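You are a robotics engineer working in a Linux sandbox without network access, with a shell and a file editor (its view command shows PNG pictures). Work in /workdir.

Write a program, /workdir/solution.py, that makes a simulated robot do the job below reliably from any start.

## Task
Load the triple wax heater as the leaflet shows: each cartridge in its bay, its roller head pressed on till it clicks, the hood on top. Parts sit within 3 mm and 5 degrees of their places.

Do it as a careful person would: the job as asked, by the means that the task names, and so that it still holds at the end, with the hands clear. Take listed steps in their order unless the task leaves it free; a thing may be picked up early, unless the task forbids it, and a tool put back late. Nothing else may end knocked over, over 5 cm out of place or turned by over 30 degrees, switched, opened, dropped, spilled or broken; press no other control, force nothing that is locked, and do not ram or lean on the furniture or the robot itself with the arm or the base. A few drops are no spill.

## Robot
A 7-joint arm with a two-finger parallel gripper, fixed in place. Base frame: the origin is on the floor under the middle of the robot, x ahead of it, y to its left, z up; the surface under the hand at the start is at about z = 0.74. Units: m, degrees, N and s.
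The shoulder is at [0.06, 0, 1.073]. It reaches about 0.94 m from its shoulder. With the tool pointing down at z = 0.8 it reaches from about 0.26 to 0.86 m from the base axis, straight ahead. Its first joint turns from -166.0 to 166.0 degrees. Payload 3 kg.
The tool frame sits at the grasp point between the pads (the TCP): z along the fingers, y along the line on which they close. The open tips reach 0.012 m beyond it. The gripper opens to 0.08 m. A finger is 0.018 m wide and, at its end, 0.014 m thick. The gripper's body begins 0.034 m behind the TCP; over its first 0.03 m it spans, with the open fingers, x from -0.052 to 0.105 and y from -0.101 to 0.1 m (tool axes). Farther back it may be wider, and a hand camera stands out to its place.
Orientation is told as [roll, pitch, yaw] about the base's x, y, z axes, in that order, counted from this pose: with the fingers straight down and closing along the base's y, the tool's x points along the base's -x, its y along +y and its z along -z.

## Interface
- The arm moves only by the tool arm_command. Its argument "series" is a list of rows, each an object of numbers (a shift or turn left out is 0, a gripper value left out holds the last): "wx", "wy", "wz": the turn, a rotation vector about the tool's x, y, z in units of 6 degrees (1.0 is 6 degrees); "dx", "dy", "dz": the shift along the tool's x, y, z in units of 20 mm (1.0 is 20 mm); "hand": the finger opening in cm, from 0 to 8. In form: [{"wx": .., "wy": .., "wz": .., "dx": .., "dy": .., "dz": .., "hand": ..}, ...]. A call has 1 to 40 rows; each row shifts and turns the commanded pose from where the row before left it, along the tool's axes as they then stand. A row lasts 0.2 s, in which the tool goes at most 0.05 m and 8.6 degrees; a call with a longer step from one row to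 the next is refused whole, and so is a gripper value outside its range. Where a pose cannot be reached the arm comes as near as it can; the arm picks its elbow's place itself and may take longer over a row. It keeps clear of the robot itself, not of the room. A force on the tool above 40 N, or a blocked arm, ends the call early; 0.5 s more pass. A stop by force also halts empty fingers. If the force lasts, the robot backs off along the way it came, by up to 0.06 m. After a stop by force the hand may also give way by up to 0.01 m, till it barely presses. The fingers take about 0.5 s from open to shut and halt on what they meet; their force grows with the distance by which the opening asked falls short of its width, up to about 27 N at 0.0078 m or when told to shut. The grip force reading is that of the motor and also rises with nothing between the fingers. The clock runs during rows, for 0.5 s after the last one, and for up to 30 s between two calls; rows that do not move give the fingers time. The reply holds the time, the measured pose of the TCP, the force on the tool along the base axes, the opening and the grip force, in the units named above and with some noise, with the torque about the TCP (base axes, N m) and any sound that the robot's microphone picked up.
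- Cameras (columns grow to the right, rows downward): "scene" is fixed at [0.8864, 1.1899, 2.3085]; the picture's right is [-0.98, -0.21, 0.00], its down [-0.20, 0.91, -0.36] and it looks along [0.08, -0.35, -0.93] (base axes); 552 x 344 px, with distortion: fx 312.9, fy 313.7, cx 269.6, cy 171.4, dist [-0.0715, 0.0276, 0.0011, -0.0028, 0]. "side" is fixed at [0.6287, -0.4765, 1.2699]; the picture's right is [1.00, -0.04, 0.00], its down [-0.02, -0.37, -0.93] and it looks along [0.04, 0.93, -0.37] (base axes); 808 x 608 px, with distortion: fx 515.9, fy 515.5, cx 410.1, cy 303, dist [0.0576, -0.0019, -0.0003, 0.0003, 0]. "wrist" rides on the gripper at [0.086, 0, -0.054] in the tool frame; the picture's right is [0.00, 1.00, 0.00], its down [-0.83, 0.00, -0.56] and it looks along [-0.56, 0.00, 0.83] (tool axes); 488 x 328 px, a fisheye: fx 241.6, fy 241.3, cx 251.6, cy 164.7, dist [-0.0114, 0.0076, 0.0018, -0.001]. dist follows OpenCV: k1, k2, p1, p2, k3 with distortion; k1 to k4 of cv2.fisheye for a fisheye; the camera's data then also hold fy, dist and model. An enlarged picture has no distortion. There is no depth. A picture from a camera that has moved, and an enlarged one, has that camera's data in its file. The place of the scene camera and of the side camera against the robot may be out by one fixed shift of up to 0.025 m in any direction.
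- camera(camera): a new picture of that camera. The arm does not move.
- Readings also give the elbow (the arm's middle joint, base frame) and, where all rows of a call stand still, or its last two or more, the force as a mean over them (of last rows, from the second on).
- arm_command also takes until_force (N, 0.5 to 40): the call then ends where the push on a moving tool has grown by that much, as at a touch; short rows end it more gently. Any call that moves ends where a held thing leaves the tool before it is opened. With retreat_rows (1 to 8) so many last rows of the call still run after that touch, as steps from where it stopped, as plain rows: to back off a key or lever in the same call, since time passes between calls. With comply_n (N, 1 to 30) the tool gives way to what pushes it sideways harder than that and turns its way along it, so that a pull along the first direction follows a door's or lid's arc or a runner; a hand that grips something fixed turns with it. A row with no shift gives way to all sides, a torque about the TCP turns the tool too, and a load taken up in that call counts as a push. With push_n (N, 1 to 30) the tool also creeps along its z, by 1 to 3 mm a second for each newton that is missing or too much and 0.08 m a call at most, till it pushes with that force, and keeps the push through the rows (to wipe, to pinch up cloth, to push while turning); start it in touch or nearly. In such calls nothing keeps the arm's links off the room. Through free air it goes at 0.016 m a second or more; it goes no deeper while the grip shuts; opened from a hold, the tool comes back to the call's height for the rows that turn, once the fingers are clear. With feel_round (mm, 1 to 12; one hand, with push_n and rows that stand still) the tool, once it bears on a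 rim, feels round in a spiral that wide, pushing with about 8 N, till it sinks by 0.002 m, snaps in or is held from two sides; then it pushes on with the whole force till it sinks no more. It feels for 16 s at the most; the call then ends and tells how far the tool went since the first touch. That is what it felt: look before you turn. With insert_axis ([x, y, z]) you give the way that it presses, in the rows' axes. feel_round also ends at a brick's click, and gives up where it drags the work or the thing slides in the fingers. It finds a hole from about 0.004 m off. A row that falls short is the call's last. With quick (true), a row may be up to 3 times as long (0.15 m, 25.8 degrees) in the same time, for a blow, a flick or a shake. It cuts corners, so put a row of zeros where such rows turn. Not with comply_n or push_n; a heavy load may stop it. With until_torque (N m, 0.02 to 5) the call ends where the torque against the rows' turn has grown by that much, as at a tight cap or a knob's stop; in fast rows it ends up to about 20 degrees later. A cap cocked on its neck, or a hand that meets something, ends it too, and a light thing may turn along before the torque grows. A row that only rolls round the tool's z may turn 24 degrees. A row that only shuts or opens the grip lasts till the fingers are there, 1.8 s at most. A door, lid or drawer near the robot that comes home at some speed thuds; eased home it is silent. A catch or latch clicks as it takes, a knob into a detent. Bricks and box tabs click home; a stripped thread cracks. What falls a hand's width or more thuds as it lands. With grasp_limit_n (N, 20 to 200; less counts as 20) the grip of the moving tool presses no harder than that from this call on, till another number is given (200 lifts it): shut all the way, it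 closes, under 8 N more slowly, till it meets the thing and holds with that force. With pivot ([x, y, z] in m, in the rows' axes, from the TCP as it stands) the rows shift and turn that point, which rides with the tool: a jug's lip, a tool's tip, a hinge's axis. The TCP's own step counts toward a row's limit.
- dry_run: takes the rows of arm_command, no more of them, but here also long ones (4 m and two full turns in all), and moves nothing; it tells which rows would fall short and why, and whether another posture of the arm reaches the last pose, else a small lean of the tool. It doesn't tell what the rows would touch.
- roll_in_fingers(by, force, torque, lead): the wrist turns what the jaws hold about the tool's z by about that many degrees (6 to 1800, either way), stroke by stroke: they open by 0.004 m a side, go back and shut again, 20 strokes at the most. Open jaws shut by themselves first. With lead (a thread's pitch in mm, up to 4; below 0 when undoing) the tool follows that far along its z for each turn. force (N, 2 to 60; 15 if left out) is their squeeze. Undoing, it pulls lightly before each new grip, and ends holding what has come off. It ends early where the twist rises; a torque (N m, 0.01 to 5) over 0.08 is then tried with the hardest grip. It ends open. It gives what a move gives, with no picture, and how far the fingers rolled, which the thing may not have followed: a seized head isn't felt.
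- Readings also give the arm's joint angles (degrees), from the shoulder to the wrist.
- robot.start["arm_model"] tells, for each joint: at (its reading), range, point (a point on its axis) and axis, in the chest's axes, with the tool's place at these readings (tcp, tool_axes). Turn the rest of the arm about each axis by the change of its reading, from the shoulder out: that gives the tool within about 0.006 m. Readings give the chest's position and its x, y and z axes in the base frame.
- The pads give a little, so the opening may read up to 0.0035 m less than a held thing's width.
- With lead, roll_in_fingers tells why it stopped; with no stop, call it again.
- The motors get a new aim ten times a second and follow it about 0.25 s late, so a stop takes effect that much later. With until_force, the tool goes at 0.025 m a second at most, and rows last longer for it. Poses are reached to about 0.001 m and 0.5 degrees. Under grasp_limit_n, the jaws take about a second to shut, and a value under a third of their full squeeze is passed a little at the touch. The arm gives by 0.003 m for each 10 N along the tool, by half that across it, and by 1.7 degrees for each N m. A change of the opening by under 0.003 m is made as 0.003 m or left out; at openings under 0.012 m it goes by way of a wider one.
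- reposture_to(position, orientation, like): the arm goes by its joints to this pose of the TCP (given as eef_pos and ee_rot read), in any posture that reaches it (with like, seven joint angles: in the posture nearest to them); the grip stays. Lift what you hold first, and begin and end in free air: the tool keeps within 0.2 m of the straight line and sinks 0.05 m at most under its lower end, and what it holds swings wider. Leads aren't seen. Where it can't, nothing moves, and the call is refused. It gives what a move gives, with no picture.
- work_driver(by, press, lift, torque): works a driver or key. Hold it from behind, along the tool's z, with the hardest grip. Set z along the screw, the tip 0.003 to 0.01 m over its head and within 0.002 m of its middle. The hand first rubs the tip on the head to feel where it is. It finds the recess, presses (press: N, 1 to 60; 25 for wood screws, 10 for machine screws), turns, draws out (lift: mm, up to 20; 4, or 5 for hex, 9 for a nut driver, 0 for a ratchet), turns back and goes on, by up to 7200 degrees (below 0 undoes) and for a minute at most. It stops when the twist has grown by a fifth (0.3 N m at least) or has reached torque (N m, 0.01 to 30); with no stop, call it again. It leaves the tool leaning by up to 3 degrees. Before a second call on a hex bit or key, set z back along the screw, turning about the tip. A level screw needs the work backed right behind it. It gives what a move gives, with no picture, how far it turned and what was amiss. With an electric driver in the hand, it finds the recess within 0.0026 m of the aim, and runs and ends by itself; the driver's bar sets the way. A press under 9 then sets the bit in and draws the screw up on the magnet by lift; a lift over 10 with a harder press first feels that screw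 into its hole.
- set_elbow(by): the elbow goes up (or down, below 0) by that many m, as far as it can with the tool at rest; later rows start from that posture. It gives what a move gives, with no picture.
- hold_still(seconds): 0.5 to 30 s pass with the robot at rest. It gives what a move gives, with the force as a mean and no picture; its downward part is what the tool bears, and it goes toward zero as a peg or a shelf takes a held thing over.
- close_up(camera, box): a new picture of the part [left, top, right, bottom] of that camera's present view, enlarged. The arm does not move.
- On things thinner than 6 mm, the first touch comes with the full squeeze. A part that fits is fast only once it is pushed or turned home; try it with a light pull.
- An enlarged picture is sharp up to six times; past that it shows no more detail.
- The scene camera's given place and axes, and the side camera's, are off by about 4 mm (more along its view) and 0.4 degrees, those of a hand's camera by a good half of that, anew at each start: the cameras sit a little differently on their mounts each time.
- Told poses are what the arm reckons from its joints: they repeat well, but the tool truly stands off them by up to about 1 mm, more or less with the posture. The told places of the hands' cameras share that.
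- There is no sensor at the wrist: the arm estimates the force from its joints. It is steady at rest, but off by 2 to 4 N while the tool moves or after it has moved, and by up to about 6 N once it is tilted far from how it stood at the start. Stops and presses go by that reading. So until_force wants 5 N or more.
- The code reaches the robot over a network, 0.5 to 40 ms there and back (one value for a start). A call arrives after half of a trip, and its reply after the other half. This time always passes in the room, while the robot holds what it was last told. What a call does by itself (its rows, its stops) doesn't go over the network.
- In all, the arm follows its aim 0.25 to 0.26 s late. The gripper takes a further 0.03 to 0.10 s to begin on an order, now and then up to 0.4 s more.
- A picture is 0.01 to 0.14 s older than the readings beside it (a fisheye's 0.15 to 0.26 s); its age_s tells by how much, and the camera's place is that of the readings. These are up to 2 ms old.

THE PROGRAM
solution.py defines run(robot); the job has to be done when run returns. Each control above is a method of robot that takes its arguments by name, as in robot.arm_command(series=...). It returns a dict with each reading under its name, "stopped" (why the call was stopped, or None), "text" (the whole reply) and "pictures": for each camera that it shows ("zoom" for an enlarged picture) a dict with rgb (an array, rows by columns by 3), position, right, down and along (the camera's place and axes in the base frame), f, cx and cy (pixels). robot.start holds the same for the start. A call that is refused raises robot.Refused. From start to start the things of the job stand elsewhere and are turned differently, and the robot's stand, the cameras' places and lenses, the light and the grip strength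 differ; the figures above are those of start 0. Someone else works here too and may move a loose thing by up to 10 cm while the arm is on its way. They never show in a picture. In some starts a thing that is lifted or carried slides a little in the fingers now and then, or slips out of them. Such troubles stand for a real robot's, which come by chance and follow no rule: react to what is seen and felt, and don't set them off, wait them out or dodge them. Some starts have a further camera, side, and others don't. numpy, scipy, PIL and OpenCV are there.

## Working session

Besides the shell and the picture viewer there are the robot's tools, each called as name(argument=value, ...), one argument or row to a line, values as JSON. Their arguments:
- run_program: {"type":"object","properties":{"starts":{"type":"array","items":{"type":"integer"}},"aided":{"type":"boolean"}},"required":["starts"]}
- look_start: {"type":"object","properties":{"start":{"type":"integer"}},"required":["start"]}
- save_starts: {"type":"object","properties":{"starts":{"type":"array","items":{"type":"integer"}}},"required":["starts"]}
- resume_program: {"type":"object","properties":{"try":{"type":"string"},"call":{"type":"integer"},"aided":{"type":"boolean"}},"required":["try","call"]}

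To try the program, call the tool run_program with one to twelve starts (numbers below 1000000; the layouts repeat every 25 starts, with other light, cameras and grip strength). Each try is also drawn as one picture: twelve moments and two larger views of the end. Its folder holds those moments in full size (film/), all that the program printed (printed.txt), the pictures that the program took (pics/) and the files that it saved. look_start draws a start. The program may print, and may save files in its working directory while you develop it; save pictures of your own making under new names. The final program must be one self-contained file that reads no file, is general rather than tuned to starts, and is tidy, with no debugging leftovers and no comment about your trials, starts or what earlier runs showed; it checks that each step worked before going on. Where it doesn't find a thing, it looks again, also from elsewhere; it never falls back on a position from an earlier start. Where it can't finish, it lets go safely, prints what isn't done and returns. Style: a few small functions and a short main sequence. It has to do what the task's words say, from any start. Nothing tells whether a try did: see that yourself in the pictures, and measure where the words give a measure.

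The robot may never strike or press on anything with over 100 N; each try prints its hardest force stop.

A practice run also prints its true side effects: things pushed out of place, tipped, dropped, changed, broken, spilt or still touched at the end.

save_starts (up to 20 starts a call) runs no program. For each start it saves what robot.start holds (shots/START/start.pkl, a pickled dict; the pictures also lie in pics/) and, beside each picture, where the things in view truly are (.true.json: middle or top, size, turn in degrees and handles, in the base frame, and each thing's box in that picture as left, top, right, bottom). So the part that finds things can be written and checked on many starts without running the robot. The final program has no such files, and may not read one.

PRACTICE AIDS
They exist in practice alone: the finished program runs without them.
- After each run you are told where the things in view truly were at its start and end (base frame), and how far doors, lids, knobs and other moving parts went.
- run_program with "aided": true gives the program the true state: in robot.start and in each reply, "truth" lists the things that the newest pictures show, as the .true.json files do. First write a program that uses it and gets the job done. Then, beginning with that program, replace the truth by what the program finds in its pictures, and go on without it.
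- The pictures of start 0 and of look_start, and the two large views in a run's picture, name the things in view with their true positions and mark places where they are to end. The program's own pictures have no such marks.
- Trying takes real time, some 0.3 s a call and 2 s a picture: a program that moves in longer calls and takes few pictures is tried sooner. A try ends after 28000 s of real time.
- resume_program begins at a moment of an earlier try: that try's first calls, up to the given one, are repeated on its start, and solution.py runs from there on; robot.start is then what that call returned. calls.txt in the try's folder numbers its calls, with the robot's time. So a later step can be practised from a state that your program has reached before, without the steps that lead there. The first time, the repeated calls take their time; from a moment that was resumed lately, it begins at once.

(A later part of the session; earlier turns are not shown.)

run_program(
  starts=[146,147,148,149,150,151,152,153],
  aided=true,
)

```text
start 146: the program ran to its end; ended at 832 s after 525 calls; force stops 0; side effects: none; picture: runs/029_start146/film.png
truly, at the start (base frame, m): triple wax heater middle [0.385, 0.498, 0.782], turned 9.0 degrees; honey wax cartridge middle [0.202, 0.624, 0.758], turned -103.0 degrees; rose wax cartridge middle [0.179, 0.568, 0.752], turned 80.0 degrees; aloe wax cartridge middle [0.097, 0.709, 0.752], turned -156.0 degrees; clear hood middle [0.63, 0.382, 0.797], turned -46.0 degrees; wide roller head middle [0.61, 0.213, 0.757], turned 55.0 degrees; narrow roller head middle [0.521, 0.348, 0.761], turned 42.0 degrees; medium roller head middle [0.567, 0.32, 0.766], turned -46.0 degrees; roller head board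 middle [0.602, 0.354, 0.744], turned -46.0 degrees
truly, at the end (base frame, m): triple wax heater middle [0.385, 0.498, 0.782], turned 9.0 degrees; honey wax cartridge middle [0.32, 0.488, 0.809], turned 9.0 degrees; rose wax cartridge middle [0.386, 0.498, 0.809], turned 9.0 degrees; aloe wax cartridge middle [0.45, 0.509, 0.809], turned 9.0 degrees; clear hood middle [0.386, 0.498, 0.866], turned -171.0 degrees; wide roller head middle [0.32, 0.488, 0.87], turned -171.0 degrees; narrow roller head middle [0.386, 0.498, 0.87], turned 9.0 degrees; medium roller head middle [0.45, 0.509, 0.87], turned -171.0 degrees; wax heater leaflet middle [0.587, 0.676, 0.873], turned -43.0 degrees; roller head board middle [0.602, 0.354, 0.744], turned -46.0 degrees; cartridge board middle [0.202, 0.732, 0.752], turned -45.0 degrees
Looking again: the rose cartridge is not as expected.
Looking again: the rose cartridge has been slid aside.
Looking again: the rose cartridge slipped out of the fingers.
Looking again: the rose cartridge slipped out of the fingers.
The heater is loaded. real 938 cpu 133 rss 451

start 147: the program ran to its end; ended at 533 s after 357 calls; force stops 1, the hardest at 40 N; side effects: none; picture: runs/029_start147/film.png
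truly, at the start (base frame, m): triple wax heater middle [0.316, 0.474, 0.782], turned 142.0 degrees; honey wax cartridge middle [0.226, 0.605, 0.794], turned 28.0 degrees; rose wax cartridge middle [0.183, 0.698, 0.803], turned 134.0 degrees; aloe wax cartridge middle [0.056, 0.75, 0.794], turned -64.0 degrees; clear hood middle [0.626, 0.378, 0.797], turned -45.0 degrees; wide roller head middle [0.602, 0.209, 0.756], turned -176.0 degrees; narrow roller head middle [0.471, 0.393, 0.761], turned -54.0 degrees; medium roller head middle [0.498, 0.3, 0.751], turned -48.0 degrees; cartridge board middle [0.202, 0.732, 0.752], turned -45.0 degrees
truly, at the end (base frame, m): triple wax heater middle [0.317, 0.474, 0.782], turned 142.0 degrees; honey wax cartridge middle [0.368, 0.433, 0.809], turned 142.0 degrees; rose wax cartridge middle [0.316, 0.474, 0.809], turned 142.0 degrees; aloe wax cartridge middle [0.264, 0.515, 0.809], turned -38.0 degrees; clear hood middle [0.316, 0.473, 0.866], turned -39.0 degrees; wide roller head middle [0.368, 0.433, 0.87], turned -38.0 degrees; narrow roller head middle [0.316, 0.474, 0.871], turned 142.0 degrees; medium roller head middle [0.264, 0.515, 0.871], turned -38.0 degrees; cartridge board middle [0.202, 0.732, 0.752], turned -45.0 degrees; roller head board middle [0.598, 0.35, 0.744], turned -45.0 degrees
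The heater is loaded. real 642 cpu 78 rss 467

start 148: the program ran to its end; ended at 492 s after 321 calls; force stops 1, the hardest at 42 N; side effects: none; picture: runs/029_start148/film.png
truly, at the start (base frame, m): triple wax heater middle [0.445, 0.577, 0.782], turned -32.0 degrees; honey wax cartridge middle [0.272, 0.803, 0.803], turned -45.0 degrees; rose wax cartridge middle [0.333, 0.742, 0.803], turned -45.0 degrees; aloe wax cartridge middle [0.118, 0.845, 0.794], turned 151.0 degrees; clear hood middle [0.781, 0.358, 0.797], turned -50.0 degrees; wide roller head middle [0.709, 0.296, 0.76], turned -136.0 degrees; narrow roller head middle [0.55, 0.43, 0.761], turned -156.0 degrees; medium roller head middle [0.634, 0.387, 0.766], turned -45.0 degrees
truly, at the end (base frame, m): triple wax heater middle [0.446, 0.577, 0.782], turned -32.0 degrees; honey wax cartridge middle [0.39, 0.613, 0.809], turned -32.0 degrees; rose wax cartridge middle [0.446, 0.577, 0.809], turned -32.0 degrees; aloe wax cartridge middle [0.502, 0.542, 0.809], turned 148.0 degrees; clear hood middle [0.446, 0.577, 0.866], turned 148.0 degrees; wide roller head middle [0.39, 0.613, 0.87], turned -32.0 degrees; narrow roller head middle [0.446, 0.577, 0.87], turned 148.0 degrees; medium roller head middle [0.502, 0.542, 0.871], turned 147.0 degrees; wax heater leaflet middle [0.711, 0.692, 0.873], turned -43.0 degrees; roller head board middle [0.668, 0.421, 0.744], turned -45.0 degrees; cartridge board middle [0.272, 0.803, 0.752], turned -45.0 degrees
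The heater is loaded. real 626 cpu 83 rss 467

start 149: the program ran to its end; ended at 592 s after 380 calls; force stops 0; side effects: none; picture: runs/029_start149/film.png
truly, at the start (base frame, m): triple wax heater middle [0.438, 0.59, 0.782], turned -173.0 degrees; honey wax cartridge middle [0.275, 0.698, 0.794], turned -39.0 degrees; rose wax cartridge middle [0.333, 0.742, 0.803], turned -45.0 degrees; aloe wax cartridge middle [0.172, 0.796, 0.794], turned -7.0 degrees; clear hood middle [0.721, 0.402, 0.797], turned 146.0 degrees; wide roller head middle [0.687, 0.3, 0.76], turned 163.0 degrees; narrow roller head middle [0.57, 0.471, 0.761], turned 9.0 degrees; medium roller head middle [0.559, 0.382, 0.755], turned 20.0 degrees
truly, at the end (base frame, m): triple wax heater middle [0.438, 0.59, 0.782], turned -173.0 degrees; honey wax cartridge middle [0.503, 0.598, 0.809], turned 7.0 degrees; rose wax cartridge middle [0.438, 0.59, 0.809], turned -173.0 degrees; aloe wax cartridge middle [0.372, 0.582, 0.809], turned -173.0 degrees; clear hood middle [0.438, 0.59, 0.866], turned 7.0 degrees; wide roller head middle [0.503, 0.598, 0.87], turned -173.0 degrees; narrow roller head middle [0.438, 0.59, 0.87], turned 7.0 degrees; medium roller head middle [0.372, 0.582, 0.871], turned 7.0 degrees; wax heater leaflet middle [0.727, 0.748, 0.873], turned -54.0 degrees; cartridge board middle [0.272, 0.803, 0.752], turned -45.0 degrees; roller head board middle [0.668, 0.421, 0.744], turned -45.0 degrees
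Looking again: the medium head slipped out of the fingers.
The heater is loaded. real 716 cpu 90 rss 476

start 150: the program ran to its end; ended at 922 s after 578 calls; force stops 0; side effects: none; picture: runs/029_start150/film.png
truly, at the start (base frame, m): triple wax heater middle [0.414, 0.416, 0.782], turned -37.0 degrees; honey wax cartridge middle [0.272, 0.661, 0.803], turned -45.0 degrees; rose wax cartridge middle [0.192, 0.577, 0.752], turned -59.0 degrees; aloe wax cartridge middle [0.09, 0.796, 0.752], turned 34.0 degrees; clear hood middle [0.789, 0.278, 0.797], turned 2.0 degrees; wide roller head middle [0.639, 0.166, 0.751], turned 142.0 degrees; narrow roller head middle [0.537, 0.28, 0.757], turned -163.0 degrees; medium roller head middle [0.59, 0.347, 0.76], turned -30.0 degrees
truly, at the end (base frame, m): triple wax heater middle [0.414, 0.416, 0.782], turned -37.0 degrees; honey wax cartridge middle [0.361, 0.457, 0.809], turned -37.0 degrees; rose wax cartridge middle [0.414, 0.416, 0.809], turned 143.0 degrees; aloe wax cartridge middle [0.466, 0.376, 0.809], turned -37.0 degrees; clear hood middle [0.414, 0.416, 0.866], turned -37.0 degrees; wide roller head middle [0.361, 0.457, 0.871], turned 143.0 degrees; narrow roller head middle [0.414, 0.416, 0.87], turned -37.0 degrees; medium roller head middle [0.466, 0.376, 0.871], turned 143.0 degrees; wax heater leaflet middle [0.636, 0.62, 0.873], turned -50.0 degrees; cartridge board middle [0.272, 0.661, 0.752], turned -45.0 degrees; roller head board middle [0.668, 0.279, 0.744], turned -45.0 degrees
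Looking again: the rose cartridge slipped out of the fingers.
Looking again: the medium head slipped out of the fingers.
Looking again: the medium head has been slid aside.
Looking again: the hood slipped out of the fingers.
The heater is loaded. real 1005 cpu 116 rss 481

start 151: the program ran to its end; ended at 639 s after 406 calls; force stops 0; side effects: none; picture: runs/029_start151/film.png
truly, at the start (base frame, m): triple wax heater middle [0.417, 0.488, 0.782], turned -45.0 degrees; honey wax cartridge middle [0.245, 0.655, 0.794], turned -168.0 degrees; rose wax cartridge middle [0.402, 0.755, 0.752], turned 123.0 degrees; aloe wax cartridge middle [0.128, 0.716, 0.752], turned 134.0 degrees; clear hood middle [0.697, 0.378, 0.797], turned -45.0 degrees; wide roller head middle [0.671, 0.219, 0.757], turned -167.0 degrees; narrow roller head middle [0.522, 0.355, 0.755], turned 30.0 degrees; medium roller head middle [0.559, 0.317, 0.755], turned -81.0 degrees; cartridge board middle [0.272, 0.732, 0.752], turned -45.0 degrees
truly, at the end (base frame, m): triple wax heater middle [0.417, 0.488, 0.782], turned -45.0 degrees; honey wax cartridge middle [0.37, 0.535, 0.809], turned 135.0 degrees; rose wax cartridge middle [0.417, 0.488, 0.809], turned -45.0 degrees; aloe wax cartridge middle [0.463, 0.442, 0.809], turned 135.0 degrees; clear hood middle [0.417, 0.487, 0.866], turned -45.0 degrees; wide roller head middle [0.37, 0.535, 0.871], turned -45.0 degrees; narrow roller head middle [0.417, 0.488, 0.87], turned 135.0 degrees; medium roller head middle [0.463, 0.442, 0.871], turned 135.0 degrees; wax heater leaflet middle [0.665, 0.719, 0.873], turned -45.0 degrees; cartridge board middle [0.272, 0.732, 0.752], turned -45.0 degrees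; roller head board middle [0.668, 0.35, 0.744], turned -45.0 degrees
The heater is loaded. real 783 cpu 86 rss 479

start 152: the program ran to its end; ended at 510 s after 325 calls; force stops 0; side effects: none; picture: runs/029_start152/film.png
truly, at the start (base frame, m): triple wax heater middle [0.575, 0.111, 0.782], turned -117.0 degrees; honey wax cartridge middle [0.61, 0.375, 0.803], turned -90.0 degrees; rose wax cartridge middle [0.538, 0.346, 0.794], turned -63.0 degrees; aloe wax cartridge middle [0.502, 0.45, 0.752], turned 110.0 degrees; clear hood middle [0.659, -0.277, 0.797], turned -88.0 degrees; wide roller head middle [0.544, -0.287, 0.76], turned -80.0 degrees; narrow roller head middle [0.592, -0.057, 0.761], turned -100.0 degrees; medium roller head middle [0.544, -0.162, 0.76], turned -166.0 degrees
truly, at the end (base frame, m): triple wax heater middle [0.575, 0.111, 0.782], turned -117.0 degrees; honey wax cartridge middle [0.606, 0.17, 0.809], turned -117.0 degrees; rose wax cartridge middle [0.576, 0.111, 0.809], turned -117.0 degrees; aloe wax cartridge middle [0.545, 0.052, 0.809], turned 63.0 degrees; clear hood middle [0.575, 0.111, 0.866], turned -118.0 degrees; wide roller head middle [0.606, 0.17, 0.87], turned -117.0 degrees; narrow roller head middle [0.576, 0.111, 0.87], turned 63.0 degrees; medium roller head middle [0.545, 0.052, 0.871], turned -118.0 degrees; wax heater leaflet middle [0.873, 0.094, 0.873], turned -88.0 degrees; cartridge board middle [0.61, 0.375, 0.752], turned -90.0 degrees; roller head board middle [0.62, -0.175, 0.744], turned -90.0 degrees
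The heater is loaded. real 628 cpu 79 rss 472

start 153: the program ran to its end; ended at 513 s after 335 calls; force stops 0; side effects: none; picture: runs/029_start153/film.png
truly, at the start (base frame, m): triple wax heater middle [0.335, 0.556, 0.782], turned -32.0 degrees; honey wax cartridge middle [0.202, 0.803, 0.803], turned -45.0 degrees; rose wax cartridge middle [0.161, 0.67, 0.768], turned 50.0 degrees; aloe wax cartridge middle [0.123, 0.78, 0.794], turned 124.0 degrees; clear hood middle [0.715, 0.427, 0.797], turned -103.0 degrees; wide roller head middle [0.626, 0.294, 0.76], turned -91.0 degrees; narrow roller head middle [0.487, 0.385, 0.755], turned 39.0 degrees; medium roller head middle [0.551, 0.364, 0.76], turned 52.0 degrees; roller head board middle [0.598, 0.421, 0.744], turned -45.0 degrees
truly, at the end (base frame, m): triple wax heater middle [0.335, 0.556, 0.782], turned -32.0 degrees; honey wax cartridge middle [0.279, 0.59, 0.809], turned -32.0 degrees; rose wax cartridge middle [0.335, 0.556, 0.809], turned 148.0 degrees; aloe wax cartridge middle [0.392, 0.521, 0.809], turned 148.0 degrees; clear hood middle [0.336, 0.556, 0.866], turned 148.0 degrees; wide roller head middle [0.279, 0.59, 0.871], turned -31.0 degrees; narrow roller head middle [0.335, 0.556, 0.871], turned 149.0 degrees; medium roller head middle [0.392, 0.521, 0.871], turned 149.0 degrees; wax heater leaflet middle [0.561, 0.798, 0.873], turned -47.0 degrees; cartridge board middle [0.202, 0.803, 0.752], turned -45.0 degrees; roller head board middle [0.597, 0.421, 0.744], turned -45.0 degrees
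Looking again: the narrow head slipped out of the fingers.
The heater is loaded. real 621 cpu 80 rss 473
```

```bash
cd /workdir && cat build.sh && wc -l src/* && diff -r src src_029 && echo same
```

```text
#!/bin/sh
# ./build.sh [dev]
cd /workdir; cat src/a_geo.py src/b_see.py src/c_plan.py src/d_act.py > solution.py
[ "$1" = dev ] && cat src/z_dbg.py >> solution.py
python3 -c "import ast;ast.parse(open('/workdir/solution.py').read())"; wc -l solution.py
  325 src/a_geo.py
  488 src/b_see.py
  357 src/c_plan.py
  552 src/d_act.py
   38 src/x_exp.py
  100 src/z_dbg.py
 1860 total
same
```

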